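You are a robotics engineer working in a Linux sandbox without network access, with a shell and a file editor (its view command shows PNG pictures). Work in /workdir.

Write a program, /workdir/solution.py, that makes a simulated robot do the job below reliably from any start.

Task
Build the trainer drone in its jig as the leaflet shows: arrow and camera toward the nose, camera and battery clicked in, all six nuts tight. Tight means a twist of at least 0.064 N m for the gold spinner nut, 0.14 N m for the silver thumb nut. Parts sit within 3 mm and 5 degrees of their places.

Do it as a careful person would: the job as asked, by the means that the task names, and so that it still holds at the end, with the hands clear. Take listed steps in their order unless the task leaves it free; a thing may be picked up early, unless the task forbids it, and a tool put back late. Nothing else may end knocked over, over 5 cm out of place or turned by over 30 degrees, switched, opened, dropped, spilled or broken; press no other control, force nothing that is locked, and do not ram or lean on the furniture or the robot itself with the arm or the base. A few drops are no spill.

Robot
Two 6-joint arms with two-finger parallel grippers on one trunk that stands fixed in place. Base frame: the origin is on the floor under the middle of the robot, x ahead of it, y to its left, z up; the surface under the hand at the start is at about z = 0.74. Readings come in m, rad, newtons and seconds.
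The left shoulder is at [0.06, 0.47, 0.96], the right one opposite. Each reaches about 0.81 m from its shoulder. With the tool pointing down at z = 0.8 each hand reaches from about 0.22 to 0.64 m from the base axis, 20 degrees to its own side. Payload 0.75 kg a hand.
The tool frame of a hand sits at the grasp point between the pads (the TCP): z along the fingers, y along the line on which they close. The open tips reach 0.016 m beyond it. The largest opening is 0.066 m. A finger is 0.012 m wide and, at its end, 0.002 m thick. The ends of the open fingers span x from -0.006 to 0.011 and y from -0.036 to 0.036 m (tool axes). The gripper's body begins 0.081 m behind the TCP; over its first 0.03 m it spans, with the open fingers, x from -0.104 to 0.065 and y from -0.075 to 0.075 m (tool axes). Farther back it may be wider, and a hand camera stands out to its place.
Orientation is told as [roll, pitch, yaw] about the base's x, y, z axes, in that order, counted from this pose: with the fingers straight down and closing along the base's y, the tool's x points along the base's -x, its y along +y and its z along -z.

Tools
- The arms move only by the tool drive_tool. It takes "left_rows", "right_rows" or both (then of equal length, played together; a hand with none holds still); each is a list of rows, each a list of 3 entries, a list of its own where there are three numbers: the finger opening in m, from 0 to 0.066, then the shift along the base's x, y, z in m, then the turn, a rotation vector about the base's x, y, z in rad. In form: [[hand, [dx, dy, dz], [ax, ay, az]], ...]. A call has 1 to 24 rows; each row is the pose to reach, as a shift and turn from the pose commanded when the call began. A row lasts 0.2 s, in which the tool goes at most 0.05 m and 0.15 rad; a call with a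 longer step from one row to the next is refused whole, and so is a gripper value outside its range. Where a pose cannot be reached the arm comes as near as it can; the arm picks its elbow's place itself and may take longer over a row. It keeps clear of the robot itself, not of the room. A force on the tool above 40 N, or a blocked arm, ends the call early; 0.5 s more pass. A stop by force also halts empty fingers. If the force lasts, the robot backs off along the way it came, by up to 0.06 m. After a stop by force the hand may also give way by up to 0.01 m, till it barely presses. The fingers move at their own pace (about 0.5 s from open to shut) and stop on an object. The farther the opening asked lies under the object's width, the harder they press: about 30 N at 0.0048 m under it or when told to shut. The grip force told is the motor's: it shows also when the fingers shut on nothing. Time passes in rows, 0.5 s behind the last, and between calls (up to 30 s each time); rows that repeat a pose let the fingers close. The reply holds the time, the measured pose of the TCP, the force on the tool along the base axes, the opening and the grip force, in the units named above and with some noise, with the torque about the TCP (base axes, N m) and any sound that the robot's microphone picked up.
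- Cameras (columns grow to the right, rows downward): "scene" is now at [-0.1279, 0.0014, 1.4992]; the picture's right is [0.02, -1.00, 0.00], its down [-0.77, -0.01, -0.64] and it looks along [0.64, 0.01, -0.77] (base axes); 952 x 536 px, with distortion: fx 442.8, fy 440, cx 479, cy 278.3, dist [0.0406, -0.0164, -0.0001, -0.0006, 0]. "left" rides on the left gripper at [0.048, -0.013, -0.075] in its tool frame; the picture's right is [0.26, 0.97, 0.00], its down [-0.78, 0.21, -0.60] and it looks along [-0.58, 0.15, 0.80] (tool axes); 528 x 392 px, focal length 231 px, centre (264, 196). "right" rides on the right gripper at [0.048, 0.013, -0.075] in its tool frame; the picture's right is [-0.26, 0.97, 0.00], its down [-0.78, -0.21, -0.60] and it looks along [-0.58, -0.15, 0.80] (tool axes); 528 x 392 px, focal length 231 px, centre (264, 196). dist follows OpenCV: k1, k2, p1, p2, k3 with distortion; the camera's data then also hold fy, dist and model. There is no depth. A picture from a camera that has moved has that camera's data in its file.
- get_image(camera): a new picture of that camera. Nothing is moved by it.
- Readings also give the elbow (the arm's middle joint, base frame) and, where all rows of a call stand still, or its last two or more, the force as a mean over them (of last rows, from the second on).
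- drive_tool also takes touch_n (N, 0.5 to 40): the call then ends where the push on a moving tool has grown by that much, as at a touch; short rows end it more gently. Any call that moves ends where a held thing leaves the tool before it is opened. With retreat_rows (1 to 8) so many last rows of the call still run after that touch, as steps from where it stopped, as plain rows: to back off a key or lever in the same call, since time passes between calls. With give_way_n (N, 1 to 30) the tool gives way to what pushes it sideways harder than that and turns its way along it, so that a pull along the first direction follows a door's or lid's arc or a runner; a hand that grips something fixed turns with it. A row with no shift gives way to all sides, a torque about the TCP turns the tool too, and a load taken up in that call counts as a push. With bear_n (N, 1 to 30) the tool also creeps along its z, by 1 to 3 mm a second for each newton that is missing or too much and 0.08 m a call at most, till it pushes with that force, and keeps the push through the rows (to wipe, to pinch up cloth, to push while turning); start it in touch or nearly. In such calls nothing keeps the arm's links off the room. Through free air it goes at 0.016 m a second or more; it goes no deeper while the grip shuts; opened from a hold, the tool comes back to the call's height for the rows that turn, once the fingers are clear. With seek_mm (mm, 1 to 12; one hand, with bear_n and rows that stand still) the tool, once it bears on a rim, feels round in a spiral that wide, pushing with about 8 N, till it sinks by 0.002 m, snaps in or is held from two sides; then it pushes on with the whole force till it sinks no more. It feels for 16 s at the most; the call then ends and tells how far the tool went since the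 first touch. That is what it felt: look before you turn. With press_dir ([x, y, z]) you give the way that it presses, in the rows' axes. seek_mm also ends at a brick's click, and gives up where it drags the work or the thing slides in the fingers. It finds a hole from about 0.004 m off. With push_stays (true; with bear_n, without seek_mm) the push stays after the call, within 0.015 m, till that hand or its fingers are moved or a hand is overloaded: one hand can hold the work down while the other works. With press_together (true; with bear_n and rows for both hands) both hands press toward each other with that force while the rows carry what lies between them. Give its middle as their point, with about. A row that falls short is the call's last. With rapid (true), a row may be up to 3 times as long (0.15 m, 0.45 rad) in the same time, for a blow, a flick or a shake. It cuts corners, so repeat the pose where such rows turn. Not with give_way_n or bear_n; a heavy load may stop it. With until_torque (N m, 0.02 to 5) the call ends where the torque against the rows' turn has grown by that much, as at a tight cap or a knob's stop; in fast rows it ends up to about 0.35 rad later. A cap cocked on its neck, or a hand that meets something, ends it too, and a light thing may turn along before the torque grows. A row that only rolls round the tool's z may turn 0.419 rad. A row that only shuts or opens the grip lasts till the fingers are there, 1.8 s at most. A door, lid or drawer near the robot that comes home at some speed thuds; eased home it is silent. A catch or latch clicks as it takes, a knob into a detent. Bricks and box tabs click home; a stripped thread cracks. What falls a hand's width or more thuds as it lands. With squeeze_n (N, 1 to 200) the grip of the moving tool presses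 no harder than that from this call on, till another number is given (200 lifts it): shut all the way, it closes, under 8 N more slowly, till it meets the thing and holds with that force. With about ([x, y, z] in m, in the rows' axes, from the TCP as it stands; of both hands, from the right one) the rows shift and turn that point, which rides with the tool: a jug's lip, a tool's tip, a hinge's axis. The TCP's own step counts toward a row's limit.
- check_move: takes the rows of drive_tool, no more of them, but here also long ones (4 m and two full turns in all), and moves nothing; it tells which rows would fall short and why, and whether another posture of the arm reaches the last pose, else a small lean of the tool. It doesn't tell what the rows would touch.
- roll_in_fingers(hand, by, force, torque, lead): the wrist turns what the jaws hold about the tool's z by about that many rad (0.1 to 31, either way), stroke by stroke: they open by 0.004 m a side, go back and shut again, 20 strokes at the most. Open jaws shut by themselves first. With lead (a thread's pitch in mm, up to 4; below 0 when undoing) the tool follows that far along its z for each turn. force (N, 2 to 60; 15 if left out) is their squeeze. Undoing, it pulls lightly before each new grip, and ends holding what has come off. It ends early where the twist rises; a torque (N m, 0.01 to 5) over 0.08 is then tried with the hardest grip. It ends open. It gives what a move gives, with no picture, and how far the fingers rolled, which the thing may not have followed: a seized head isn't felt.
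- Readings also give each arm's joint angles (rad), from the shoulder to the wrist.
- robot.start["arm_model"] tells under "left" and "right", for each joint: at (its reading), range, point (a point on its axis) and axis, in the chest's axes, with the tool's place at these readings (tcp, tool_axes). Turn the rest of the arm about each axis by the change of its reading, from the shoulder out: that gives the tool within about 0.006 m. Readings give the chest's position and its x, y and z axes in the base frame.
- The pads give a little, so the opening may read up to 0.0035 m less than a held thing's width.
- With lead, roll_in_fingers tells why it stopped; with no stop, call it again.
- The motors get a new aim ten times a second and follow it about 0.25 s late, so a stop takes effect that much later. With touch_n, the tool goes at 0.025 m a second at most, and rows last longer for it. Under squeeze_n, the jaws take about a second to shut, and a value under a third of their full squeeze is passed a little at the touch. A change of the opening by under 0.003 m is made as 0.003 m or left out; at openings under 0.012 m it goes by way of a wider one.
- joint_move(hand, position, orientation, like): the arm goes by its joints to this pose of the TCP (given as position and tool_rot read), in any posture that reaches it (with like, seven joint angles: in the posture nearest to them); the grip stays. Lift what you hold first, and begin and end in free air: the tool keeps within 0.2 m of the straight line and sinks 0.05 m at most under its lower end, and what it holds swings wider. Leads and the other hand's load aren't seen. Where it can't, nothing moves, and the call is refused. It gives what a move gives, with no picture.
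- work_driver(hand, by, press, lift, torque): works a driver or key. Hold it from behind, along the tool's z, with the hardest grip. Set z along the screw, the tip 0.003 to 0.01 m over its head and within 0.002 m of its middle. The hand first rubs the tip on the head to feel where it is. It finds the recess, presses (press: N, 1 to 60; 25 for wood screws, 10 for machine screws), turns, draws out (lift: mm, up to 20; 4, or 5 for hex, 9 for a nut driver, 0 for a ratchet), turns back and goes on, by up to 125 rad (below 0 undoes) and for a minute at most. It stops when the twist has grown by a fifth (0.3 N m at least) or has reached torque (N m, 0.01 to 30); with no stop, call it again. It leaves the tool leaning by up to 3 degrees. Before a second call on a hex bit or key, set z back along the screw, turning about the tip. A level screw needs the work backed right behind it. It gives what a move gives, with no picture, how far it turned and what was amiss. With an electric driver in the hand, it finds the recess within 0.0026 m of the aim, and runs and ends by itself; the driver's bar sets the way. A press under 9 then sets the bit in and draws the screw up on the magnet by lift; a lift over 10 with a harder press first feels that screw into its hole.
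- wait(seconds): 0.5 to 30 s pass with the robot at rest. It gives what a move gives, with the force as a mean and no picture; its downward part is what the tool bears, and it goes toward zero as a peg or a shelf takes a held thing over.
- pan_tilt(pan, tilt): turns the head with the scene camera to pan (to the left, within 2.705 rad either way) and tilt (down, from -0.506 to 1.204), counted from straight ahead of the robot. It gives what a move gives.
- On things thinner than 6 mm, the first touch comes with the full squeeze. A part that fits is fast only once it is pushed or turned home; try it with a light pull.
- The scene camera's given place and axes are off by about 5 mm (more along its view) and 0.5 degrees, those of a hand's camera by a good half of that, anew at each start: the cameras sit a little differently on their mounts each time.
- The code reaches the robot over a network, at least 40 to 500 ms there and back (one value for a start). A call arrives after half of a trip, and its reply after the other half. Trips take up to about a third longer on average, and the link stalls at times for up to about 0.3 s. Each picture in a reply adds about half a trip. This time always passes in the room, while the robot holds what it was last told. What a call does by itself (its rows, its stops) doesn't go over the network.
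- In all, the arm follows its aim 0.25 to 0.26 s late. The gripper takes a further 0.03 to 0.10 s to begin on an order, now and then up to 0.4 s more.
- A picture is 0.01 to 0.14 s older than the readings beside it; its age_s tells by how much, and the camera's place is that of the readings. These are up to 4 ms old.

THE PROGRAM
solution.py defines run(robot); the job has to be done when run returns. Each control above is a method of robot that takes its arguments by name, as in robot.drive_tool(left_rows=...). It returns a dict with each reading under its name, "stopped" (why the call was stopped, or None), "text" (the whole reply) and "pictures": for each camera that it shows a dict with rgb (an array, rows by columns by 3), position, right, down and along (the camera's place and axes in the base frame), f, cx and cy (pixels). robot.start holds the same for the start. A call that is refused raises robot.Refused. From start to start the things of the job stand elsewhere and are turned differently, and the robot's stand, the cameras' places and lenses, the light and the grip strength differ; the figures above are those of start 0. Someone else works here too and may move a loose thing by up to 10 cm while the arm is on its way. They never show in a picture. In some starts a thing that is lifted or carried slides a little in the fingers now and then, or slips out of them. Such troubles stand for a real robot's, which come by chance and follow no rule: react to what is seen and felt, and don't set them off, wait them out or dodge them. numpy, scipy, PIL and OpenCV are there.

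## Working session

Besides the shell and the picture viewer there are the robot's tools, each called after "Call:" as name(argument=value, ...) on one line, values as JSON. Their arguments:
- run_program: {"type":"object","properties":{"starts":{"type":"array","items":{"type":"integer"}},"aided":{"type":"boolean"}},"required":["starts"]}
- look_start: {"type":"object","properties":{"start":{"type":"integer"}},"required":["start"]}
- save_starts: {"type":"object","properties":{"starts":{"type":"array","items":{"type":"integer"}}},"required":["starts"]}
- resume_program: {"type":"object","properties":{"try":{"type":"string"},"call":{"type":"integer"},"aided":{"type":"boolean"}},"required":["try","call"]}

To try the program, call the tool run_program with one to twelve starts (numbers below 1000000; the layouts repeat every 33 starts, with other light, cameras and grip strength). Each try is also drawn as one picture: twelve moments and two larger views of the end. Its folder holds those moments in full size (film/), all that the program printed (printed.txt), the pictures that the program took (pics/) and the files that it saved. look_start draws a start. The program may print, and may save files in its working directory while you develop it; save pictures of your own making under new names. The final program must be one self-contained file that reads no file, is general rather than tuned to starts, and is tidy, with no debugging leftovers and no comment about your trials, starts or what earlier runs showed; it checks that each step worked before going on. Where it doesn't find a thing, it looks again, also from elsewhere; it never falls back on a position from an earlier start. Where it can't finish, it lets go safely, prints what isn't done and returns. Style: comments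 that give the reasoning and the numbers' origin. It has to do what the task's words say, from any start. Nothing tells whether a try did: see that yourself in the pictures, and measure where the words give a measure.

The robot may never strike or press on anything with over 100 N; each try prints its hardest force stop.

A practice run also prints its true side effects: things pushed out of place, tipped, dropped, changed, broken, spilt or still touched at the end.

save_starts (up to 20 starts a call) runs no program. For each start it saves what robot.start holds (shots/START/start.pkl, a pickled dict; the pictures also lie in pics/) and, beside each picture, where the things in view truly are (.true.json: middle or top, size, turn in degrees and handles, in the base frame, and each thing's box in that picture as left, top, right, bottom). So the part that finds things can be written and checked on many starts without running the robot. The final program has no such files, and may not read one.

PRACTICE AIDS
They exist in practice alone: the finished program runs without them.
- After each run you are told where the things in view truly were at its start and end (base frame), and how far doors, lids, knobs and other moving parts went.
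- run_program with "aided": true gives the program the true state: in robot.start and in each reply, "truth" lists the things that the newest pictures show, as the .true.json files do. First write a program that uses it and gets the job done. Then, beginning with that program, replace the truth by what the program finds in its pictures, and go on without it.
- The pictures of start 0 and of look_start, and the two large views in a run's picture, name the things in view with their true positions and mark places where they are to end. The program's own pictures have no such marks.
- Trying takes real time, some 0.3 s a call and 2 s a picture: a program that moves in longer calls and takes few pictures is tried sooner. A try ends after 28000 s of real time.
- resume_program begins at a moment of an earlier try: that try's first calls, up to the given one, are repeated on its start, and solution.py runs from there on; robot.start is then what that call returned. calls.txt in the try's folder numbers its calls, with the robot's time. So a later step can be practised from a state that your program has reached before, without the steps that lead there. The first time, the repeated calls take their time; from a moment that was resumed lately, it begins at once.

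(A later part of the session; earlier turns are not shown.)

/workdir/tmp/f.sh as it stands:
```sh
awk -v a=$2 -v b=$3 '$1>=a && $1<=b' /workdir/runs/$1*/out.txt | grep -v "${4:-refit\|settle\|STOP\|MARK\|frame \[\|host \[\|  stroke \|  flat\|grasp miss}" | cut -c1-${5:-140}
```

```bash
cd /workdir/dev; sed -n 56,90p work.py; cat plan.py
```

```text
    def around(self, part):
        return nearby([other for other in self.things if other is not part], part.middle, 0.08)

    def nearest(self, point):
        return min(self.hands, key=lambda hand: norm(point - SHOULDER[hand.side]))

    def lift(self, hand):
        """Goes straight up. In free air the hand also learns anew which pose it was last told."""
        hand.go(hand.tool_at(raised(hand, hand.T, hand.T[2, 3] + HOVER)), 0.06)

    def rest(self, hands):
        for hand in hands:
            if np.abs(hand.q - park(hand)).max() > 0.1:
                hand.follow(route(hand, self.room(), hand.tool_at(park(hand))))

    def travel(self, hand, goal):
        self.rest(other for other in self.hands if other is not hand)
        if hand.doubt > 3:
            self.lift(hand)
        hand.follow(route(hand, self.room(), goal))

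    def overlook(self, hand, point, distance, headings=(0.5, -0.5)):
        """Pictures of a point from above, from its two sides."""
        room, shots, hand.opening = self.room(), [], WIDEST
        for heading in headings:
            for d in distance + np.arange(0, 0.16, 0.02):
                q = outlook(hand, point, d, tool_turn(bearing(hand, point) + heading, 0), (264 + 150 * heading, 80), TABLE)
                if q is not None and clearance(hand, room, [q]) > 0.025:
                    self.travel(hand, hand.tool_at(q))
                    shots.append(hand.look())
                    break
        return shots

    def examine(self, hand, part):
        """Measures a loose part closely. Returns whether it is there; a sliver of outline is no proof of that."""
from bench import *
#--
HOVER = 0.05
# The jig is screwed to the bench this far behind its front edge. Before that edge stands the robot's own deck.
BENCH_FRONT = 0.243
OWN_DECK = Shape([box(0, 195, -800, 800, 700, 840, BLACK)]), np.eye(4)


def skin(low, high, spacing):
    """Points all over the sides and the first end of a four-sided loft."""
    low, high = np.array(low, float), np.array(high, float)
    u, v, w = (np.linspace(0, 1, int(length / spacing) + 2) for length in (
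        norm(high[1] - high[0]), norm(high[3] - high[0]), norm(high[0] - low[0])))
    u, v, w = (x.reshape(-1, 1) for x in np.meshgrid(u, v, w))
    c = low[:, None] * (1 - w) + high[:, None] * w
    points = (c[0] * (1 - u) + c[1] * u) * (1 - v) + (c[3] * (1 - u) + c[2] * u) * v
    return points[((u % 1 == 0) | (v % 1 == 0) | (w == 0)).ravel()] * MM


def hand_points():
    """Points on the hand in the tool's frame, and with which finger each moves (1, -1, or 0 for none).

    The blocks are the rail, the unused camera, the wrist and the hand's camera, each grown by 3 mm.
    """
    rings = [[(x0, y0, z), (x1, y0, z), (x1, y1, z), (x0, y1, z)] for z, x0, x1, y0, y1 in FINGER_SECTIONS]
    finger = np.vstack([skin(a, b, spacing) for a, b, spacing in zip(rings, rings[1:], (4.5, 7, 9, 10))])
    blocks = np.vstack([skin(*([(x0, -y, z), (x1, -y, z), (x1, y, z), (x0, y, z)] for z in (z0, z1)), spacing)
                        for x0, x1, y, z0, z1, spacing in ((-40, 28, 78, -72, -108, 9), (-107, -52, 24, -78, -133, 9),
                                                           (-38, 38, 33, -108, -200, 20), (34, 62, 26, -61, -89, 9))])
    sides = np.r_[np.ones(len(finger)), -np.ones(len(finger)), np.zeros(len(blocks))]
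    return np.vstack([finger, finger * (1, -1, 1), blocks]).astype(np.float32), sides.astype(np.float32)


HAND, FINGER_SIDE = hand_points()
CORNERS = np.unique((HAND @ np.array([(x, y, z) for x in (-2, -1, -0.3, 0.3, 1, 2) for y in (-0.3, 0.3) for z in (1,)]).T).argmax(0))


def hand_at(tools, openings, some=slice(None)):
    """The hand's points for a stack of tool poses."""
    tools = np.asarray(tools, np.float32)
    spread = np.multiply.outer(np.broadcast_to(openings, len(tools)) / 2, FINGER_SIDE[some]).astype(np.float32)
    return HAND[some] @ tools[:, :3, :3].transpose(0, 2, 1) + tools[:, None, :3, 3] + spread[..., None] * tools[:, None, :3, 1]


class Room:
    """A map of how high things stand on the bench, in cells of 1 mm. Hands come and go from above."""

    CORNER, CELLS = np.array([0.1, -0.8]), np.array([950, 1600])

    def __init__(self, bodies):
        self.maps = {0: np.full(self.CELLS, TABLE, np.float32)}
        for shape, T in bodies + [OWN_DECK]:
            for (low, high, _, _), normals, offsets in zip(shape.solids, shape.normals, shape.offsets):
                corners = apply(T, np.vstack([low, high]))
                cells = np.rint((corners[:, :2] - self.CORNER) / MM).astype(np.int32)
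                (i0, j0), (i1, j1) = np.clip([cells.min(0), cells.max(0) + 1], 0, self.CELLS)
                if i0 == i1 or j0 == j1:
                    continue
                inside = np.zeros((i1 - i0, j1 - j0), np.uint8)
                cv2.fillConvexPoly(inside, cv2.convexHull((cells - (i0, j0))[:, ::-1].astype(np.int32)), 1)
                x, y = np.ogrid[i0:i1, j0:j1]
                x, y, top = x * MM + self.CORNER[0] - T[0, 3], y * MM + self.CORNER[1] - T[1, 3], corners[:, 2].max()
                for n, offset in zip(normals @ T[:3, :3].T, offsets):
                    if n[2] > 0.2:
                        top = np.minimum(top, T[2, 3] + (offset - n[0] * x - n[1] * y) / n[2])
                patch = self.maps[0][i0:i1, j0:j1]
                np.maximum(patch, top * inside, out=patch)

    def headroom(self, points, margin):
        """The least height of each set of points above all that lies within margin (mm) of them."""
        if margin not in self.maps:
            self.maps[margin] = cv2.dilate(self.maps[0], cv2.getStructuringElement(cv2.MORPH_ELLIPSE, (2 * margin + 1,) * 2))
        i, j = (np.clip((points[..., k] - np.float32(self.CORNER[k] - MM / 2)) * np.float32(1 / MM), 0, self.CELLS[k] - 1)
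                .astype(np.int32) for k in (0, 1))
        return (points[..., 2] - self.maps[margin][i, j]).min(-1)


def tip_drop(lean):
    """How far the fingertips' lowest corners lie under the pads' point when the tool leans."""
    return (3 * math.cos(lean) + 5 * abs(math.sin(lean))) * MM


def square_grips(kind):
    """The tool's poses in a part's frame, turned round each hold's closing axis as far as the part leaves room."""
    rows = []
    for centre, axis, width, cost in kind.holds:
        ahead = -UP if abs(axis[2]) < 0.5 else np.array([0, 1.0, 0])
        for angle in np.radians(np.arange(-180, 180, 6)):
            z = rot(axis * angle) @ ahead
            R = np.column_stack([np.cross(axis, z), axis, z])
            if any((lie @ z)[2] < -0.45 for lie in kind.rests + kind.falls if abs(lie[2] @ axis) < 0.5) or z[2] < -0.45:
                rows.append((pose(R, centre - R @ PAD), centre, width, cost))
    T, _, width, _ = (np.array(column) for column in zip(*rows))
    free = np.ones(len(T), bool)
    for first in range(0, len(T), 100):
        points = hand_at(T[first:first + 100], width[first:first + 100] + 6 * MM)
        for ball, normals, offsets in zip(kind.shape.balls, kind.shape.normals, kind.shape.offsets):
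            grip, point = np.nonzero(((points - ball[:3].astype(np.float32)) ** 2).sum(-1) < (ball[3] + MM) ** 2)
            free[first + grip[(points[grip, point] @ normals.T - offsets).max(1) < 0.3 * MM]] = False
    return [row for row, ok in zip(rows, free) if ok]


def hub_grips(kind):
    """A propeller's blades leave no room for a fingertip's whole width, and a sloping blade twists out of a grip.

    So the tool leans, and the low corners of its tips pinch the hub: one on the low side of a blade's root, the
    other in the gap opposite. They stand 3.5 mm over the hub's foot, where the first lies on the blade.
    """
    s, rows = 1 if kind is BLUE_PROP else -1, []
    for blade in (0, 120, 240):
        for aside, cost in ((13, 0.3), (21, 0.0), (28, 0.3)):
            toward = s * rot_z(math.radians(blade - s * aside))[:, 1]
            for lean in np.radians(np.arange(12, 47, 4)):
                z, edge = -toward * math.sin(lean) - UP * math.cos(lean), toward * math.cos(lean) - UP * math.sin(lean)
                for x in (edge, -edge):
                    R = np.column_stack([x, np.cross(z, x), z])
                    pad = (3.5 * UP - 5.3 * edge - 3 * z) * MM
                    rows.append((pose(R, pad - R @ PAD), 5 * MM * UP, 12.6 * MM, cost + 3 * max(0, 0.35 - lean, lean - 0.62)))
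    return rows


def blade_grips(kind, middle, low):
    """Where the hub is shut in, a blade is pinched edge to edge, far out where it slopes least, to move it clear.

    middle: how far aside the blade's middle lies there, and low: how high the fingertips are to end (mm).
    """
    s, rows = 1 if kind is BLUE_PROP else -1, []
    for blade in np.radians((0, 120, 240)):
        for lean in np.radians(np.arange(0, 45, 4)):
            for facing in (0, math.pi):
                R = rot_z(blade) @ rot_x(0.1 * s) @ rot_y(-lean) @ DOWN @ rot_z(facing)
                pad = rot_z(blade) @ (46, s * middle, low) * MM + tip_drop(lean) * UP
                rows.append((pose(R, pad - R @ PAD), rot_z(blade) @ (46, s * middle, low + 2) * MM, 16.5 * MM, ROUGH + 1))
    return rows


def propeller_grips(kind):
    """Upside down, the blades' roots lie much as before, but their ends 2 mm lower and swept the other way."""
    flipped = [(FLIPPED @ T, apply(FLIPPED, centre), *rest) for T, centre, *rest in hub_grips(kind) + blade_grips(kind, -1, 0.7)]
    return hub_grips(kind) + blade_grips(kind, 1, 2.5) + flipped


class Grips:
    """All ways to hold a kind: the tool's pose in the part's frame, the point between the pads, the width, a cost."""

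    def __init__(self, kind):
        rows = propeller_grips(kind) if kind in PROPS else square_grips(kind)
        self.T, self.centre, self.width, self.cost = (np.array(column) for column in zip(*rows))

    def like(self, grip):
        """Which grips are much the same as one of them."""
        return (norm(self.centre - self.centre[grip]) < 5 * MM) & (norm(self.T[:, :3, 1:3] - self.T[grip, :3, 1:3]).max(1) < 0.25)


GRIPS = {}


def grips_of(kind):
    if kind not in GRIPS:
        GRIPS[kind] = Grips(kind)
    return GRIPS[kind]


def strain(hand, tools):
    """A cost for how near each pose takes the arm to its limits; infinite beyond them."""
    q = hand.joints_for(tools)
    slack = np.minimum(q - LOWEST, HIGHEST - q) / (0.2, 0.08, 0.35, 0.3, 0.3, 0.15)
    return np.where(reachable(q), (np.maximum(0, 1 - slack) ** 2).sum(-1), np.inf)


def ease(hand, kind, T, exact=False):
    """The cost of each grip on a part at pose T, the things round it aside.

    Where the place has to be exact, it also counts how flat the camera looks at it, and whether the camera shows
    the points that have to fit.
    """
    grips = grips_of(kind)
    tools = T @ grips.T
    cost = np.full(len(tools), np.inf)
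    k = np.flatnonzero((tools[:, 2, 2] < -0.5) & (abs(tools[:, 2, 1]) < 0.6) & ((grips.cost < ROUGH) | (not exact)))
    k = k[hand_at(tools[k], grips.width[k], CORNERS)[..., 2].min(1, initial=9) > TABLE - 0.5 * MM]
    tools = tools[k]
    above = tools + np.outer(np.r_[UP, 0], [0, 0, 0, max(HOVER, exact * (kind.entry + 0.015))])
    flat = 1 - unit(tools[:, :3, :3] @ (hand.mount[:3, 3] - PAD))[:, 2]
    cost[k] = (grips.cost[k] / 2 + (2.0 if exact else 1.3) * np.maximum(strain(hand, tools), strain(hand, above))
               + 1.5 * (1 + tools[:, 2, 2]) + (1.5 if exact else 0.5) * flat)
    if exact:
        seen = ((kind.marks - grips.T[k, None, :3, 3]) @ grips.T[k, :3, :3] - hand.mount[:3, 3]) @ hand.mount[:3, :3]
        u, v = (seen[..., axis] / np.maximum(seen[..., 2], MM) * 231 for axis in (0, 1))
        # The shut fingers fill the picture from 35 px above its middle down, but for the gap between them.
        hidden = (abs(u) > 250) | (v < -185) | ((v > -35 + 0.3 * abs(u)) & (abs(u) > 20))
        cost[k] += 1.2 * hidden.mean(1)
    return cost


def crowding(room, tools, width):
    """A cost for how near the hand, its fingers open by 4 mm a side or shut, comes to things; infinite if it touches."""
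    cost = np.zeros(len(tools))
    for first in range(0, len(tools), 100):
        k = slice(first, first + 100)
        points = np.hstack([hand_at(tools[k], width[k] + 8 * MM), hand_at(tools[k], width[k], slice(0, 2 * (FINGER_SIDE > 0).sum(), 2))])
        cost[k] = sum(price * (room.headroom(points, margin) < -0.5 * MM) for margin, price in ((3, 1.0), (6, 0.4), (10, 0.15)))
        cost[k][room.headroom(points, 1) < -0.5 * MM] = np.inf
    return cost


def cheapest(kind, cost, places, batch=60, most=900):
    """The grip that costs least once the crowding at some places, each a room and the part's pose in it, is added."""
    grips, best, pick = grips_of(kind), np.inf, None
    order = np.argsort(cost)[:most]
    order = order[np.isfinite(cost[order])]
    for first in range(0, len(order), batch):
        k = order[first:first + batch]
        total = cost[k]
        for room, T in places:
            k, total = k[total < best], total[total < best]
            total = total + crowding(room, T @ grips.T[k], grips.width[k])
        if len(k) and total.min() < best:
            best, pick = total.min(), k[total.argmin()]
    return best, pick


class Move:
    """One carry: a hand takes a part with a grip to a pose. There it is fitted (final), left to topple, or set down."""

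    def __init__(self, cost=np.inf, hand=None, grip=None, goal=None, final=False, topples=False):
        self.cost, self.hand, self.grip, self.goal, self.final, self.topples = cost, hand, grip, goal, final, topples


def direct(hands, part, seats, room, penalty):
    """The best way to take a part straight to one of its seats."""
    moves = []
    for hand in hands:
        take = ease(hand, part.kind, part.T) + penalty
        for seat in seats:
            cost, grip = cheapest(part.kind, take + ease(hand, part.kind, seat, True), [(room, part.T), (room, seat)])
            moves.append(Move(cost, hand, grip, seat, final=True))
    return min(moves, key=lambda move: move.cost)


def resting_places(kind, room, jig, turns):
    """Free spots of the bench, spread out and as near as may be to where both hands reach, each with a cost."""
    spots = np.stack(np.meshgrid(np.arange(0.26, 0.62, 0.01), np.arange(-0.45, 0.451, 0.01)), -1).reshape(-1, 2)
    far = np.max([norm(spots - shoulder[:2]) for shoulder in SHOULDER.values()], 0)
    # What slips out of the fingers near the bench's edge may end on the floor.
    risk = 1.5 * np.maximum(0, 1 - (spots[:, 0] - jig[0, 3] + BENCH_FRONT) / 0.13) ** 2
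    outline = np.vstack([kind.shape.a[::len(kind.shape.a) // 40 + 1], kind.shape.core])
    places = []
    for R in turns:
        lying = np.array([kind.resting(rot_z(yaw) @ R) for yaw in np.radians(np.arange(0, 360, 30 if kind.fold < 2 else 15))])
        free, roomy = np.zeros((2, len(spots), len(lying)), bool)
        for k, T in enumerate(lying):
            points = (apply(T, outline) * (1, 1, 0) + np.pad(spots, ((0, 0), (0, 1)), constant_values=TABLE)[:, None])
            feet = apply(T, kind.shape.a)
            front = spots[:, 0] + feet[feet[:, 2] < TABLE + 0.5 * MM, 0].min()
            free[:, k] = (room.headroom(points, 6) > -0.5 * MM) & (front > jig[0, 3] - BENCH_FRONT + 0.025)
            roomy[:, k] = room.headroom(points, 20) > -0.5 * MM
        worth = np.where(free.any(1), 0.3 * free.mean(1) + 0.2 * (free & roomy).mean(1) - 3 * far - risk, -np.inf)
        # Ten spots, or more of them where each allows only a few turns of the part.
        enough = len(places) + 100
        for count in range(30):
            i = worth.argmax()
            if np.isinf(worth[i]) or count >= 10 and len(places) > enough:
                break
            places += [(shifted(T, (*spots[i], 0)), risk[i] + 0.3 * ~ok) for T, ok in zip(lying[free[i]], roomy[i][free[i]])]
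            worth[norm(spots - spots[i]) < 0.055] = -np.inf
    return places


# A stop on the way costs time and adds a chance of dropping the part.
STOP = 1.5


def by_relay(hands, part, seats, room, later, jig, penalty):
    """The best first carry of a way that sets the part down, where the later room is free, and takes it up anew.

    The way may have up to three stops: to turn a part over, or to change hands. The crowding at a stop is slow to work
    out, so that is done only once the stop is on what then seems the best way.
    """
    kind, grips = part.kind, grips_of(part.kind)

    def costs(room, T, exact=False):
        """A table by hand and grip."""
        cost = np.array([ease(hand, kind, T, exact) for hand in hands], np.float32)
        k = np.flatnonzero(np.isfinite(cost).any(0))
        cost[:, k] += crowding(room, T @ grips.T[k], grips.width[k]) if room else 0
        return cost

    take, give = costs(room, part.T) + penalty, np.min([costs(room, seat, True) for seat in seats], 0)
    fallen = all((part.T[2, :3] * R[2]).sum() < 0.7 for R in kind.rests) and kind.fold
    places = resting_places(kind, later, jig, kind.rests + kind.falls * bool(fallen))
    here, tight = np.array([costs(None, T) for T, _ in places]), np.array([cost for _, cost in places])
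    worked_out = set()
    while places:
        # finishes[n] is what it costs to finish from each grip with n more stops at the most.
        finishes, onwards = [give], []
        for _ in range(3):
            onwards.append((here + finishes[-1]).min((1, 2)) + tight)
            finishes.append(np.minimum(give, (here + (onwards[-1] + STOP)[:, None, None]).min(0)))
        totals = (here + take).min((1, 2)) + onwards[2]
        way = [totals.argmin()]
        if np.isinf(totals[way[0]]):
            break
        for n in (2, 1):
            hand, grip = np.unravel_index((here[way[-1]] + finishes[n]).argmin(), give.shape)
            if finishes[n][hand, grip] < give[hand, grip]:
                way.append((here[:, hand, grip] + onwards[n - 1]).argmin())
        if worked_out.issuperset(way):
            hand, grip = np.unravel_index((here[way[0]] + take).argmin(), give.shape)
            return Move(totals[way[0]], hands[hand], grip, places[way[0]][0])
        for k in set(way) - worked_out:
            here[k] = costs(later, places[k][0])
        worked_out.update(way)
    return Move()


def backed_off(tool):
    """The tool drawn back level by 70 mm, which takes the fingers from under a toppling part."""
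    return shifted(tool, -0.07 * unit(tool[:3, 2] * (1, 1, 0)))


def by_toppling(hands, part, room, later, jig, penalty):
    """The best way to turn over a part that is too thin to be stood on its edge and taken up anew.

    It is held with the tool nearly level, so that it leans toward its right side, and let go.
    The more it leans, and the nearer its lowest corner is to the table, the surer it is to end right side up.
    """
    kind, grips, moves = part.kind, grips_of(part.kind), [Move()]
    spots = {tuple(apply(T, kind.shape.middle)[:2].round(3)): cost for T, cost in resting_places(kind, later, jig, kind.rests)}
    ways = [(pose(rot_z(heading), (*spot, TABLE)), cost) for spot, cost in spots.items() for heading in np.radians(range(0, 360, 15))]
    for hand, lean in itertools.product(hands, np.radians((70, 78, 86, -70, -78, -86))):
        tool = pose(tool_turn(0, lean))
        held = tool @ np.linalg.inv(grips.T)
        lowest = (kind.shape.a @ held[:, 2, :3].T + held[:, 2, 3]).min(0)
        # In a posture so unlike those of its calibration, the hand keeps 15 mm off the table.
        height = -np.minimum(lowest, hand_at([tool], WIDEST)[0, :, 2].min() - 0.015)
        fall = 4 * np.maximum(0, 0.6 - held[:, 2, 2]) + 40 * (height + lowest)
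        cost, grip = cheapest(kind, ease(hand, kind, part.T) + penalty + fall, [(room, part.T)])
        if grip is None or not ways:
            continue
        tools = np.array([T for T, _ in ways]) @ shifted(tool, height[grip] * UP)
        backs = np.array([backed_off(T) for T in tools])
        costs = (cost + np.array([risk for _, risk in ways])
                 + np.max([strain(hand, pose(None, lift * UP) @ T) for T in (tools, backs) for lift in (0, 2 * HOVER)], 0))
        k = np.flatnonzero(np.isfinite(costs))
        drawn = [tools[k] + share * (backs - tools)[k] for share in (0, 0.25, 0.5, 0.75, 1)]
        # The wrist's joint is as low as the hand, and 45 mm thick round its middle.
        free = np.min([np.minimum(room.headroom(hand_at(T, WIDEST), 10),
                                  room.headroom((T[:, :3, 3] - WRIST * T[:, :3, 2])[:, None], 50) - 0.045) for T in drawn], 0)
        costs[k] += np.where(free > 5 * MM, 1.5 * (free < 0.012), np.inf)
        moves.append(Move(costs.min(), hand, grip, tools[costs.argmin()] @ inv(grips.T[grip]), topples=True))
    return min(moves, key=lambda move: move.cost)


def next_move(hands, part, seats, room, jig, penalty):
    straight = direct(hands, part, seats, room, penalty)
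    if straight.cost < 3.0:
        return straight
    stop = by_relay(hands, part, seats, room, room, jig, penalty)
    return straight if straight.cost < stop.cost + STOP else stop


def seats_in(jig):
    """The leaflet's steps in their order, each a kind and where it goes. The jig's x runs to the tail."""
    def at(x, y, z, degrees=0):
        return jig @ pose(rot_z(math.radians(degrees)), np.array([x, y, z]) * MM)

    arms, clamp = DECK + PLATE, DECK + PLATE + BAR
    tray, prop = clamp + TUBE, arms + MOTOR
    motors = {d: MOTOR_X * rot_z(math.radians(d))[:2, 0] for d in (45, -45, 135, -135)}
    return ([(BOTTOM, at(0, 0, DECK))]
            + [(GREY_ARM if abs(d) < 90 else RED_ARM, at(0, 0, arms, d)) for d in motors]
            + [(CLAMP_PLATE, at(0, 0, clamp)), (CAMERA, at(SOCKET_X, 0, arms)), (BOARD, at(0, 0, clamp + 2)), (TRAY, at(0, 0, tray))]
            + [(THUMB_NUT, at(x, 0, tray + PLATE)) for x in (STUD_X, -STUD_X)] + [(BATTERY, at(0, 0, tray + PLATE))]
            + [(BLUE_PROP if d in (45, -135) else WHITE_PROP, at(*xy, prop)) for d, xy in motors.items()]
            + [(SPINNER, at(*xy, prop + HUB)) for xy in motors.values()])


def alike(kind, seat):
    """All poses in which a part does as well as in a seat. A propeller or a nut may be turned anyhow."""
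    count = kind.fold if kind.fold in (1, 2) else 24
    return [seat @ pose(rot_z(2 * math.pi * k / count)) for k in range(count)]
```

```bash
cd /workdir; bash tmp/f.sh 051_start146 1236 1325 'zzzz' 220 | head -70; echo; bash tmp/f.sh 051_start150 1249 1318 'zzzz' 220 | head -60
```

```text
1236 PLACED blue propeller [0.2 -0.2 0.3 | 0.1 -0.1 0.1] 0.64 free [0.2 -0.2 0.4 | 1.0 -0.7 0.0] 0.65
1236 MARK step clock 3683 cpu 210 wall 2115 step 16
1246 inspect spinner nut [-2.8 -4.9 0.1 | -14.0 5.8 6.3] 0.70 foot -4.62 tilt 14.29 at [0.502 0.129 0.745]
1246    in view [1. 1.]
1246 move spinner nut left 1.79 True [647.0 36.5 803.3 | -0.1 -0.1 29.0] hold [0.  0.  6.5] lean 22.30
1248 refit [1.0 -1.4 1.1 | 0.0 0.4 0.1] 0.69 108.00 0.69 0.70
1250 refit [0.9 -2.1 0.5 | 0.1 0.1 0.0] 0.65 222.00 0.69 0.70
1250   settle [ 1.624 -0.007  2.906]
1251   settle [0.781 0.103 1.605]
1252 grasp miss [-0.0 0.3 0.4 | -0.0 -0.0 0.1]
1253 closed 12.20 of 13.80 [0.2 0.3 0.5 | -0.0 -0.0 0.1]
1255 in hand [0.6 -0.4 0.6 | -0.0 -0.1 -0.2] 0.56 12.20
1255    slid [-0.3 -0.1 2.9 | -0.0 -0.0 0.0] 0.56
1255    slid [0.3 0.5 6.2 | 0.4 26.8 1.4] 0.63
1255 MARK held clock 3734 cpu 213 wall 2133 step 16
1258 in hand [0.4 -0.4 -0.5 | -0.0 -0.5 -0.0] 0.35 12.20
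1258    slid [-0.4 -0.1 3.3 | 0.0 0.1 0.1] 0.45
1258 frame [-1.2 -0.3 0.0 | 0.7 -0.2 0.0] 0.51 3354.37
1258 hub [-0.9 -0.1 0.0 | 0.0 0.0 -0.2] 0.78 218.90
1260 in hand [-0.0 -0.1 0.3 | 0.0 0.1 0.2] 0.47 12.20
1260    slid [-0.9 0.3 2.6 | -0.0 0.1 0.1] 0.51
1260 frame [-1.1 -0.6 -0.1 | 0.7 -0.0 0.0] 0.49 3520.30
1260 hub [-0.9 0.1 0.0 | 0.0 -0.0 -0.2] 0.79 240.74
1262 peck [2.495 3.379] [2.3 3.9 7.1] [4.2 3.2 3. ] inf
1263 in hand [0.1 0.1 0.2 | -0.0 -0.1 -0.1] 0.44 12.20
1263    slid [-0.8 0.4 2.7 | -0.0 0.0 0.3] 0.49
1263 frame [-1.5 -0.4 -0.3 | 0.8 -0.1 0.1] 0.49 3815.52
1263 hub [-1.1 0.3 0.1 | -0.0 -0.1 -0.2] 0.71 308.26
1263 probed [4.7 1.7 1.1]
1265 peck [ 0.08  -0.183] [ 0.1 -1.7  5.7] [ 0.5 -1.5  1.5] 2.83
1267 peck [0.063 0.489] [0.1 0.5 6.8] [0.7 0.4 1.9] 3.22
1269 peck [-0.465 -0.071] [-1.3  0.3  2.4] [-0.3 -0.8  1.8] 3.13
1271 peck [0.165 0.332] [-0.2  0.   3.4] [ 0.7 -0.8  1.8] 3.13
1272 in hand [0.0 0.1 -0.0 | 0.0 0.1 0.1] 0.51 12.20
1272    slid [-0.8 0.4 2.1 | -0.1 -0.1 -0.2] 0.54
1272 frame [-1.1 -0.1 -0.3 | 0.4 -0.1 -0.0] 0.48 3695.60
1272 hub [-0.6 0.4 0.1 | -0.0 -0.1 -0.2] 0.72 335.89
1272 seen 3 [ 0.6 -0.7  1.9]
1274 peck [-0.305  1.366] [0.7 1.6 8.9] [0.6 0.4 2. ] 3.21
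1276 peck [-0.956  1.071] [-1.6 -0.   6.8] [-0.7 -0.1  1.9] 3.18
1278 peck [-0.64   1.687] [1.7 2.2 8. ] [1.7 1.6 1.7] 2.98
1280 peck [-0.883  1.612] [0.7 1.9 7.5] [0.7 1.4 2. ] 3.28
1281 in hand [-0.0 0.1 0.1 | -0.0 0.0 0.1] 0.51 12.20
1281    slid [-0.9 0.4 2.1 | -0.1 -0.1 -0.1] 0.53
1281 frame [-1.3 -0.4 -0.2 | 0.4 -0.1 -0.1] 0.49 3755.02
1281 hub [-0.8 0.4 0.1 | 0.0 -0.0 -0.1] 0.71 306.32
1281 seen 7 [0.7 1.6 1.9]
1283 peck [ 1.483 -0.422] [ 1.7 -0.5  7. ] [ 1.3 -1.3  1.5] 2.89
1285 peck [-1.264  1.58 ] [-0.7  1.7  3.7] [-0.1  0.8  1.7] 3.18
1287 peck [-1.538 -1.434] [-1.7 -2.   6.3] [-0.6 -2.1  1.3] 2.69
1288 in hand [0.0 0.1 -0.1 | -0.0 0.0 -0.1] 0.52 12.20
1288    slid [-0.9 0.4 2.1 | -0.1 -0.1 -0.3] 0.55
1288 frame [-0.9 -0.4 -0.2 | 0.7 0.0 -0.1] 0.51 3794.48
1288 hub [-0.9 0.3 0.1 | 0.0 -0.0 -0.2] 0.71 334.95
1288 seen 10 [-0.9 -2.3  1.3]
1288 MARK engaged clock 3808 cpu 217 wall 2189 step 16
1288 down [-1.9 -1.5 1.3 | -0.6 0.2 0.1]
1290 stroke left 48.00 lean -48.00  pad 9.22
1293 frame [-0.3 1.4 0.2 | 0.3 0.2 -0.0] 0.42 4470.96
1293    match 0.10 0.01
1293 TROUBLE the spinner nut is not where it should be 
1293 MARK trouble clock 3824 cpu 217 wall 2198 step 16
1306 inspect spinner nut [0.3 0.7 0.7 | 0.6 -0.7 8.9] 0.67 foot 6.94 tilt 1.28 at [0.58  0.01  0.754]
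1306    flat 0.66 foot 7.42
1306    in view [1. 1.]
1306 sighted [(array([0.58 , 0.01 , 0.754]), False)]
1306 search spinner nut 1 -> 0 [(array([0.391, 0.252, 0.747]), np.float64(0.77)), (array([0.352, 0.211, 0.747]), np.float64(0.75)), (array([0.411, 0.083, 0.748]), np.float64(0.7)), (array([0.58 , 0.01 , 0.754]), np.float
1310 inspect spinner nut [1.0 -2.5 0.4 | -11.9 -4.0 2.9] 0.69 foot 5.22 tilt 10.86 at [0.58  0.01  0.754]
1310    flat 0.67 foot 7.53
1310    in view [1. 1.]

1249 PLACED blue propeller [-0.1 0.5 0.3 | -0.0 0.1 -0.1] 0.60 free [0.1 0.4 0.7 | -0.1 1.0 0.0] 0.62
1249 MARK step clock 3200 cpu 218 wall 2093 step 16
1255 inspect spinner nut [0.5 -2.8 0.9 | -14.9 -1.8 6.5] 0.66 foot -2.52 tilt 14.87 at [0.319 0.31  0.747]
1255    in view [1. 1.]
1255 move spinner nut left 1.57 True [591.0 137.6 803.4 | -0.2 -0.1 29.2] hold [0.  0.  6.5] lean 33.81
1258 refit [-0.3 0.3 1.1 | 0.1 0.4 0.1] 0.65 108.00 0.66 0.66
1260 refit [-0.4 0.2 1.0 | 0.1 0.6 0.2] 0.53 219.00 0.45 0.66
1260   settle [-0.458 -0.924 -0.633]
1261   settle [-0.757 -0.707 -0.429]
1262 grasp miss [-0.4 -0.0 0.2 | 0.0 0.1 -0.6]
1263 closed 12.70 of 13.80 [-1.1 -0.1 0.2 | 0.0 -0.0 -0.7]
1265 in hand [-0.5 0.0 -0.6 | -0.0 -0.1 -0.1] 0.35 12.70
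1265    slid [0.1 0.2 3.0 | -0.0 -0.0 0.1] 0.42
1265    slid [-1.4 1.0 4.0 | -6.2 23.4 -2.4] 0.59
1265 MARK held clock 3236 cpu 221 wall 2107 step 16
1267 in hand [-0.1 0.0 -0.2 | -0.0 -0.1 -0.2] 0.41 12.70
1267    slid [-1.0 0.2 2.7 | 0.0 0.0 0.4] 0.42
1267 frame [0.0 -1.2 2.7 | 0.3 -0.2 0.4] 0.35 4095.13
1267 hub [-0.4 0.2 -0.1 | 0.0 -0.0 -0.3] 0.69 245.27
1269 in hand [-0.1 0.1 -0.1 | -0.0 -0.1 -0.2] 0.41 12.70
1269    slid [-1.0 0.2 2.7 | 0.0 0.0 0.5] 0.44
1269 frame [0.3 -0.8 2.4 | 0.1 0.0 0.5] 0.33 4467.56
1269 hub [-0.5 -0.1 -0.1 | 0.0 0.0 -0.2] 0.65 239.03
1271 peck [2.228 3.56 ] [1.8 3.7 8. ] [ 2.4  4.8 -1.3] inf
1272 in hand [-0.3 -0.1 0.1 | -0.0 -0.0 -0.3] 0.35 12.70
1272    slid [-1.2 -0.1 2.9 | 0.0 0.1 0.2] 0.42
1272 frame [0.2 -0.9 1.4 | -0.5 -0.1 0.3] 0.32 4305.84
1272 hub [-0.5 -0.2 -0.1 | 0.0 0.0 0.2] 0.66 351.81
1272 probed [ 2.9  4.2 -3.2]
1274 peck [ 0.152 -0.06 ] [-0.2  0.3  6.4] [ 1.6 -0.1  1.4] 6.97
1276 peck [-0.057 -0.374] [-0.2  0.6  3.4] [ 1.9 -0.4  1.7] 7.20
1278 peck [-0.059 -1.048] [-1.7 -0.4  4.5] [ 1.9 -1.2  1.8] 7.30
1280 peck [-0.073 -0.854] [-0.7 -0.9  5.3] [ 1.4 -1.4  1.5] 7.02
1281 in hand [-0.1 0.4 0.2 | -0.0 0.1 0.4] 0.42 12.70
1281    slid [-0.9 0.8 2.4 | -0.1 0.0 0.4] 0.48
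1281 frame [0.5 -0.9 1.6 | -0.3 -0.0 0.4] 0.32 4266.47
1281 hub [-0.3 -0.3 -0.1 | 0.0 0.0 -0.1] 0.65 303.32
1281 seen 3 [ 0.6 -2.4 -0.9]
1281 MARK engaged clock 3267 cpu 224 wall 2127 step 16
1281 down [-0.6 -2.4 -1.0 | -0.9 -0.6 -0.4]
1283 stroke left 124.00 lean -36.00  pad 8.87
1286 frame [0.5 -0.3 2.0 | 0.2 0.1 0.1] 0.27 4318.04
1286    match 0.19 0.02
1286 TROUBLE the spinner nut is not where it should be 
1286 MARK trouble clock 3281 cpu 225 wall 2133 step 16
1299 inspect spinner nut [-0.8 -5.1 -4.0 | -6.6 -1.8 2.6] 0.74 foot -5.04 tilt 6.76 at [0.642 0.119 0.743]
1299    flat 0.73 foot -5.83
1299    in view [0. 1.]
1299 sighted [(array([0.642, 0.118, 0.747]), False)]
1299 search spinner nut 1 -> 0 [(array([0.343, 0.388, 0.747]), np.float64(0.63)), (array([0.469, 0.515, 0.747]), np.float64(0.62)), (array([0.372, 0.502, 0.747]), np.float64(0.59)), (array([0.642, 0.118, 0.747]), np.floa
1303 inspect spinner nut [1.0 -1.8 4.9 | -9.4 2.5 1.8] 0.74 foot -1.67 tilt 9.57 at [0.64  0.122 0.747]
1303    flat 0.72 foot -3.26
1303    in view [0. 1.]
1307 PLACED blue propeller [-0.3 0.1 0.1 | -0.0 0.1 0.1] 0.47 free [-0.7 0.3 1.5 | 1.1 2.1 -0.1] 0.58
1307 spin [9 9 9 9 9 9 9 9 9 9 9 9]
1307 TROUBLE no hand gets at the spinner nut 
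1307 MARK trouble clock 3334 cpu 235 wall 2172 step 16
1313 inspect spinner nut [0.0 -3.6 0.4 | -7.5 2.6 2.7] 0.73 foot -3.48 tilt 7.68 at [0.641 0.121 0.745]
1313    flat 0.72 foot -4.67
1313    in view [0. 1.]
```

```bash
cd /workdir; cat tmp/nv.py; ls runs 2>/dev/null | tail -3; ls | head -30; cat dev/parts.py | sed -n 1,238p
```

```text
"""nv.py run cols size(auto crop px or scale) patterns... -> tmp/m.png"""
import sys;sys.path.insert(0,'/workdir/dev')
from dbg import *;from parts import *
K={k.name:k.shape for k in list(KIT)+[JIG,RACK,PEG_BOARD,LEAFLET]}
def loadnote(f):
    d,B,O=pickle.load(open(f,'rb'));v=View.__new__(View);v.__dict__.update(d);v.covered=np.zeros(v.rgb.shape[:2],np.uint8)
    dec=lambda L:[(K[s] if isinstance(s,str) else Shape(s),T) for s,T in L]
    return v,dec(B),dec(O)
if __name__=='__main__':
    run=glob.glob(f'/workdir/runs/{sys.argv[1]}*')[0];sc=float(sys.argv[3]);ims=[]
    for pat in sys.argv[4:]:
        if '-' in pat and pat.replace('-','').isdigit():
            a,b=map(int,pat.split('-'));F=[f for f in sorted(glob.glob(run+'/notes/*')) if a<=int(f.split('/')[-1][:4])<=b]
        else: F=sorted(glob.glob(f'{run}/notes/*{pat}*'))
        for f in F:
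            v,B,O=loadnote(f);n=f.split('/')[-1][:-4];crop=None
            if sc>20 and B:
                uv=v.pixels(apply(B[0][1],np.vstack([B[0][0].a,B[0][0].b])));c=np.r_[np.maximum(uv.min(0)-30,0),np.minimum(uv.max(0)+30,v.size)].astype(int)
                if min(c[2]-c[0],c[3]-c[1])>10: crop=c
            ims.append(draw(v,B,sc,crop,O,n[:4]+n[9:]))
    mont(ims,'/workdir/tmp/m.png',int(sys.argv[2]));print(len(ims))
051_start154
051_start155
051_start156
dev
make.py
pics
runs
shots
solution.py
start0
tmp
from view import *
#--
# The kit as measured in the cameras' pictures, in mm. Each part's z runs up from its underside as it sits in the
# drone, and x runs to the tail (for a motor arm: out to the motor).
TABLE = 0.74
STUD_X, MOTOR_X, SOCKET_X = 52.0, 123.5, -74.5
DECK, PLATE, BAR, TUBE, MOTOR, HUB = 24.0, 2.5, 5.0, 31.0, 25.0, 7.0
STUD_TOP, SHAFT_TOP = 54.0, 41.0


def hole(x, y, z0, z1, r, paint=BLACK):
    """A bore, drawn as a plug that just shows at both ends."""
    return rod(x, y, z0 - 0.02, z1 + 0.02, r, paint, sides=12)


def fence(x, y, long_x, long_y, thick, z0, z1, bevel, paint):
    """Four walls round a pocket of half sizes x and y."""
    half = [wall(x, x + thick, long_x, z0, z1, bevel, paint)] + spun([wall(y, y + thick, long_y, z0, z1, bevel, paint)], 90)
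    return half + spun(half, 180)


def jig_solids():
    def tab(inner, half, mid, degrees):
        return spun([wall(inner, inner + 3.8, half, DECK, DECK + 6, 2, ORANGE, mid)], degrees)

    solids = [box(-112, 112, -112, 112, 0, 8, BEIGE), box(-92.4, 68.3, -32.4, 32.4, 8, DECK, GREY)]
    solids += tab(64.6, 14, 0, 0) + tab(88.2, 14, 0, 180)
    for s in (-1, 1):
        solids += [rod(-83.1, s * 83.1, 8, DECK + PLATE, 12.5, RED), rod(83.1, s * 83.1, 8, DECK + PLATE, 12.5, SLATE)]
        solids += tab(28.45, 7.8, s * 67.7, s * 90) + tab(28.45, 7.8, -s * 52.9, s * 90)
    return solids


def bottom_solids():
    solids = [box(-88, 64, -28, 28, 0, PLATE, CARBON)]
    solids += [rod(x, 0, PLATE, STUD_TOP, 2.4, STEEL, sides=12) for x in (-STUD_X, STUD_X)]
    for degrees in (45, 135, 225, 315):
        solids += spun([rod(r, 0, PLATE, 7.0, 2.0, STEEL, sides=8) for r in (17.1, 31.1)], degrees)
    return solids + moved(fence(9.4, 11.5, 8.9, 8.4, 2.8, PLATE, 8.0, 1.0, YELLOW), pose(None, (SOCKET_X * MM, 0, 0)))


def arm_solids(sleeve, ring):
    motor = [rod(0, 0, 0, BAR, 15.1, CARBON), rod(0, 0, BAR, 6.5, 15.2, ring), rod(0, 0, 6.5, 22, 13.45, BLACK),
             rod(0, 0, 22, 24.3, 13.25, ring), rod(0, 0, 24.3, 24.32, 11.2, COPPER), rod(0, 0, 24.3, MOTOR, 5.5, SILVER, sides=12),
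             rod(0, 0, MOTOR, 39.5, 2.4, STEEL, sides=12), rod(0, 0, 39.5, SHAFT_TOP, 2.4, STEEL, 1.2, 12)]
    motor += [spoke for degrees in (0, 60, 120) for spoke in spun([box(-11, 11, -1.27, 1.27, 24.3, 24.35, SILVER)], degrees)]
    return ([box(10.5, MOTOR_X - 8, -6.9, 6.9, 0, BAR, CARBON), box(52.8, 97.2, -6.4, 6.4, BAR, 11.4, sleeve)]
            + [hole(x, 0, 0, BAR, 2.3, UNKNOWN) for x in (17.1, 31.1)]
            + [box(x - 1.4, x + 1.4, -7.1, 7.1, 0, 11.7, SLATE) for x in (60, 89.9)] + moved(motor, pose(None, (MOTOR_X * MM, 0, 0))))


def clamp_solids():
    solids = [box(-61, 61, -24, 24, 0, 2, CLAMP)]
    for s in (-1, 1):
        solids += [rod(s * STUD_X, 0, 2, TUBE, 5.7, RED), hole(s * STUD_X, 0, 0, TUBE, 2.8)]
        solids += [rod(s * 15.25, y, 2, 11.5, 1.2, STEEL, sides=6) for y in (-15.25, 15.25)]
    return solids


def camera_solids():
    lens = moved([rod(0, 0, 8.7, 17.8, 6.7, BLACK)], pose(rot_y(-math.pi / 2), (0, 0, 16.4 * MM)))
    screws = moved([hole(0, 0, -10.6, 10.6, 1.7, UNKNOWN)], pose(rot_x(math.pi / 2), (0, 0, 16.4 * MM)))
    return [box(-8.7, 8.7, -10.6, 10.6, 0, 26.7, YELLOW)] + lens + screws


def board_solids():
    solids = [box(-18.55, 18.55, -18.55, 18.55, 2.9, 14.4, GREEN), box(-8.4, 8.4, -8.4, 8.4, 14.4, 15.7, BLACK),
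              box(12.3, 18.6, -4, 4, 14.4, 16.2, WHITE), box(0.4, 7.6, -2.35, 2.35, 15.7, 15.75, WHITE),
              prism([(-8.6, 0), (0.4, -6.3), (0.4, 6.3)], 15.7, 15.75, WHITE)]
    for s in (-1, 1):
        solids.append(box(-6, 6, s * 12, s * 18, 14.4, 16.4, CREAM))
        for y in (-15.25, 15.25):
            solids += [rod(s * 15.25, y, 0, 16.3, 3.7, BLUE, sides=12), hole(s * 15.25, y, 0, 16.3, 1.5)]
    return solids


def tray_solids():
    return ([box(-63, 63, -22, 22, 0, PLATE, CARBON), box(-4.2, 4.2, -6.1, 6.1, PLATE, PLATE + 0.3, YELLOW)]
            + [hole(x, 0, 0, PLATE, 3.0, UNKNOWN) for x in (-STUD_X, STUD_X)]
            + fence(36.5, 18, 14.4, 20, 3.1, PLATE, 10, 1.1, TEAL))


def battery_solids():
    return [box(-35.3, 35.3, -17, 17, 0, 31.3, GREY), box(-27.8, 27.8, -12.7, 12.7, 31, 32, ORANGE),
            box(-30, 30, -17.5, 17.5, 9.6, 24.7, ORANGE)]


def thumb_solids():
    return [rod(0, 0, 0, 3, 6, SILVER), rod(0, 0, 3, 13, 9.6, SILVER), hole(0, 0, 0, 13, 2.5)]


def spinner_solids():
    profile = [(0, 6.9), (10, 6.9), (13.4, 5.9), (18.4, 3.0), (19.8, 0.8)]
    return ([rod(0, 0, z0, z1, r0, GOLD, r1, 16) for (z0, r0), (z1, r1) in zip(profile, profile[1:])]
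            + [hole(0, 0, 0, 1, 2.5)])


def propeller_solids(paint, hand):
    # Sections of a blade: its radius, then y and z of the low edge and of the high edge.
    sections = [(6, -4.2, 1.9, 4.5, 6.1), (14, -5.9, 1.3, 7.9, 6.6), (24, -8.1, 1.4, 11.3, 6.7),
                (34, -8.0, 2.1, 11.4, 6.7), (46, -7.1, 3.1, 8.8, 6.0), (56, -5.8, 4.0, 4.9, 5.6), (63.5, -2.0, 4.8, -1.3, 4.8)]
    blade = []
    for (x0, a0, za0, b0, zb0), (x1, a1, za1, b1, zb1) in zip(sections, sections[1:]):
        ring = np.array([(x0, a0, za0), (x1, a1, za1), (x1, b1, zb1), (x0, b0, zb0)])[::hand] * (1, hand, 1)
        blade.append(loft(ring - (0, 0, 0.3), ring + (0, 0, 0.3), paint))
    return [rod(0, 0, 0, HUB, 6.3, paint), hole(0, 0, 0, HUB, 2.55, UNKNOWN)] + blade + spun(blade, 120) + spun(blade, 240)


def rack_solids():
    half = [box(28, 40, -121, 121, 0, 10, WOOD), box(-28, 28, 112, 121, 0, 6, WOOD)]
    return half + spun(half, 180)


def peg_board_solids():
    return [box(-84, 84, -84, 84, 0, 6, WOOD)] + [peg for x in (-67, 67) for y in (-67, 67) for peg in (
        rod(x, y, 6, 20, 4.5, WOOD, sides=12), rod(x, y, 20, 25, 2, STEEL, sides=6))]


def leaflet_solids():
    """An A3 sheet on a board that leans back."""
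    low, high = ([(x, -210, z), (x + 3, -210, z), (x + 3, 210, z), (x, 210, z)] for x, z in ((0, 0), (142, 265)))
    return [loft(low, high, PAPER)]


UPRIGHT = [np.eye(3)]
ON_SIDE = [rot_x(math.pi / 2), rot_x(-math.pi / 2)]
ON_END = [rot_y(math.pi / 2), rot_y(-math.pi / 2)]
UPTURNED = [rot_x(math.pi)]


def across(axis, x, y, z, width, cost=0.0):
    """A place to grip: the fingers close on a point along an axis of the part (0, 1, 2)."""
    return [(np.array([x, y, z]) * MM, np.eye(3)[axis] * s, width * MM, cost) for s in (-1, 1)]


def round_about(x, z, width, cost=0.0, ways=24):
    """Places to grip an upright cylinder, from all sides."""
    return [(np.array([x, 0, z]) * MM, rot_z(2 * math.pi * k / ways)[0], width * MM, cost) for k in range(ways)]


# A hold that costs this much or more is too uncertain for fitting a part, but will do to bring it nearer.
ROUGH = 2.0


def askew(holds, degrees, width):
    """The same holds with the fingers turned about the part's z, where the reach allows no square grip."""
    return [(centre, rot_z(math.radians(degrees) * s) @ axis, width * MM, ROUGH + degrees / 45)
            for centre, axis, _, _ in holds for s in (-1, 1)]


BOARD_HOLDS = across(1, 0, 0, 8.5, 37.1) + across(0, 0, 0, 8.5, 37.1, 0.1)
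BOARD_HOLDS += askew(BOARD_HOLDS, 15, 43) + askew(BOARD_HOLDS, 30, 50) + askew(BOARD_HOLDS[:2], 45, 50.5)
TRAY_HOLDS = [hold for x in (-13, 0, 13) for z in (4.0, 6.5) for hold in across(1, x, 0, z, 44, abs(x) / 100 + z / 40)]
TRAY_HOLDS += askew(across(1, -6, 0, 6.5, 44) + across(1, 6, 0, 6.5, 44), 25, 56)
ARM_HOLDS = (across(1, 62, 0, 6.5, 13.9) + across(1, 84, 0, 6.5, 13.9, 0.1) + round_about(MOTOR_X, 15, 27, 1.4))

# A spinner nut that lies at the end of the reach is pinched between its rim and its tip, whichever way it points.
SPINNER_HOLDS = round_about(0, 6.5, 13.8) + [(np.array([-2 * s, 0, 9.2]) * MM, k * rot_y(s * angle) @ UP, 20 * MM, ROUGH + angle / 2)
                                             for angle in (0.18, 0.55, 0.92) for s in (-1, 1) for k in (-1, 1)]


class Kind:
    """A sort of part.

    key: the paint by which it is spotted. fold: how often it repeats round its z (0: it is round).
    rests: how it usually lies; falls: how else it may lie after a fall. slants: it may lie on other things.
    sure: the share of its outline that a true sighting shows at the least. holds: where it can be gripped.
    """

    def __init__(self, name, solids, key, fold=1, rests=UPRIGHT, falls=(), slants=False, sure=0.54, holds=()):
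        self.name, self.shape, self.key, self.fold, self.slants = name, Shape(solids), key, fold, slants
        self.rests, self.falls, self.sure, self.holds = list(rests), list(falls), sure, holds
        if fold != 1:
            self.shape.middle[:2] = 0
            self.shape.radius = norm(np.vstack([self.shape.a, self.shape.b]) - self.shape.middle).max()

    def resting(self, R, xy=(0, 0)):
        """Its pose when it lies on the table, turned by R, with its middle over xy."""
        corners = np.vstack([self.shape.a, self.shape.b]) @ R.T
        return pose(R, (*(xy - (R @ self.shape.middle)[:2]), TABLE - corners[:, 2].min()))

    def levelled(self, T):
        """The nearest pose to T in which it lies flat in one of its ways, and by how much T is tilted from that."""
        ups = [T[:3, :3] @ R[2] for R in self.rests + self.falls]
        if not self.fold:
            ups = [T[:3, 2], unit(UP - T[2, 2] * T[:3, 2])]
        up = max(ups, key=lambda up: up[2])
        tilt = math.acos(min(1.0, up[2]))
        return turned(T, rot(unit(np.cross(up, UP)) * tilt), apply(T, self.shape.middle)), tilt


JIG = Kind('jig', jig_solids(), RED)
RACK = Kind('rack', rack_solids(), WOOD, 2, sure=0.44)
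PEG_BOARD = Kind('peg board', peg_board_solids(), WOOD, 4, sure=0.48)
LEAFLET = Kind('leaflet', leaflet_solids(), PAPER)
BOTTOM = Kind('bottom plate', bottom_solids(), YELLOW, falls=ON_SIDE, slants=True, sure=0.5,
              holds=round_about(-STUD_X, 36, 4.8) + round_about(STUD_X, 36, 4.8, 0.2))
RED_ARM = Kind('red motor arm', arm_solids(RED, CRIMSON), RED, falls=ON_SIDE, sure=0.45, holds=ARM_HOLDS)
GREY_ARM = Kind('grey motor arm', arm_solids(SLATE, SILVER), SLATE, falls=ON_SIDE, holds=ARM_HOLDS)
CLAMP_PLATE = Kind('clamp plate', clamp_solids(), RED, 2, falls=ON_SIDE, slants=True,
                   holds=round_about(-STUD_X, 18, 11.4) + round_about(STUD_X, 18, 11.4))
CAMERA = Kind('camera', camera_solids(), YELLOW, rests=ON_SIDE + UPRIGHT, falls=ON_END + UPTURNED,
              holds=across(1, 0, 0, 17, 21.2) + across(0, -4.55, 0, 16.4, 26.5, 0.3) + across(2, 0, 0, 13.35, 26.7))
BOARD = Kind('autopilot board', board_solids(), BLUE, falls=ON_SIDE + ON_END + UPTURNED, holds=BOARD_HOLDS)
TRAY = Kind('battery plate', tray_solids(), TEAL, 2, falls=UPTURNED, slants=True, holds=TRAY_HOLDS)
THUMB_NUT = Kind('thumb nut', thumb_solids(), SILVER, 0, falls=ON_SIDE[:1], sure=0.62,
                 holds=round_about(0, 8, 19.6) + round_about(0, 11, 19.6, 0.6))
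BATTERY = Kind('battery', battery_solids(), ORANGE, 2, falls=ON_SIDE[:1] + UPTURNED,
               holds=[hold for x in (-15, 0, 15) for hold in across(1, x, 0, 19, 34.5, abs(x) / 40)] + across(2, 0, 0, 16, 32))
BLUE_PROP = Kind('blue propeller', propeller_solids(BLUE, 1), BLUE, 3, falls=UPTURNED, slants=True, sure=0.65)
WHITE_PROP = Kind('white propeller', propeller_solids(WHITE, -1), WHITE, 3, falls=UPTURNED, slants=True, sure=0.68)
SPINNER = Kind('spinner nut', spinner_solids(), GOLD, 0, rests=ON_SIDE[:1] + UPRIGHT, sure=0.55,
               holds=SPINNER_HOLDS)
# In the order in which they are looked for: a large or vivid part explains away what might pass for a plainer one.
KIT = {BOTTOM: 1, CLAMP_PLATE: 1, TRAY: 1, BLUE_PROP: 2, WHITE_PROP: 2, BATTERY: 1, RED_ARM: 2, GREY_ARM: 2,
       BOARD: 1, CAMERA: 1, SPINNER: 4, THUMB_NUT: 2}
PROPS, ARMS, CLICKING = (BLUE_PROP, WHITE_PROP), (RED_ARM, GREY_ARM), (CAMERA, BATTERY)
THIN = (*PROPS, TRAY)
# A propeller spins freely on its shaft, so a hand has to keep off all of its disc.
DISC = Shape([rod(0, 0, 0, 6.7, 64, UNKNOWN)])
# Upside down, with its blades pointing as before, a propeller looks the same but for their sweep of 3 mm.
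FLIPPED = pose(UPTURNED[0], HUB * MM * UP)
# How far above its seat a nut stands when it is slid on and its thread is about to take.
THREAD = {THUMB_NUT: 5.5 * MM, SPINNER: 5.0 * MM}
# How each kind goes in: the part that locates it (None: the nearest motor), how far above its seat (a nut: above its
# thread) it first meets pins or walls, under what height it is surely past their ends, the points on it that meet
# them, and the height at which those show (mm).
STUDS = [(-STUD_X, 0), (STUD_X, 0)]
for kinds, host, entry, inside, mates, top in (
        ([JIG], None, 0, 0, [(0, 0)], 0), ([BOTTOM], JIG, 6, 3, [(-88, 0), (64, 0)], PLATE), (ARMS, BOTTOM, 4.5, 2.3, [(17.1, 0), (31.1, 0)], BAR),
        ([CLAMP_PLATE], BOTTOM, 46, 42, STUDS, TUBE), ([CAMERA], BOTTOM, 5.5, 4.6, [(0, 0)], 26.7),
        ([BOARD], CLAMP_PLATE, 9.5, 5.5, [(15.25, 15.25), (-15.25, -15.25)], 16.3), ([TRAY], BOTTOM, 15, 11, STUDS, PLATE),
        ([THUMB_NUT], BOTTOM, 6.5, 2.8, [(0, 0)], 13), ([BATTERY], TRAY, 7.5, 5.7, [(0, 0)], 32),
        (PROPS, None, 16, 11.5, [(0, 0)], HUB), ([SPINNER], None, 4.0, 1.3, [(0, 0)], 19.8)):
    for kind in kinds:
        kind.host, kind.entry, kind.inside = host, entry * MM, inside * MM
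        kind.mates = np.array([(x, y, 0) for x, y in mates]) * MM
        kind.marks = kind.mates + top * MM * UP
```

```bash
cd /workdir; ls runs/051_start146/notes | awk -F_ '$1>=1240 && $1<=1293' | head -40; python tmp/nv.py 051_start146 6 220 1246-1263
```

```text
1246_0339_inspect-spinner-nut.pkl
1246_0340_inspect-spinner-nut.pkl
1248_0341_refit-spinner-nut.pkl
1250_0342_refit-spinner-nut.pkl
1255_0343_held-spinner-nut.pkl
1258_0344_held-spinner-nut.pkl
1258_0345_sight.pkl
1260_0346_held-spinner-nut.pkl
1260_0347_sight.pkl
1263_0348_held-spinner-nut.pkl
1263_0349_sight.pkl
1272_0350_held-spinner-nut.pkl
1272_0351_sight.pkl
1281_0352_held-spinner-nut.pkl
1281_0353_sight.pkl
1288_0354_held-spinner-nut.pkl
1288_0355_sight.pkl
1293_0356_nut.pkl
11
```

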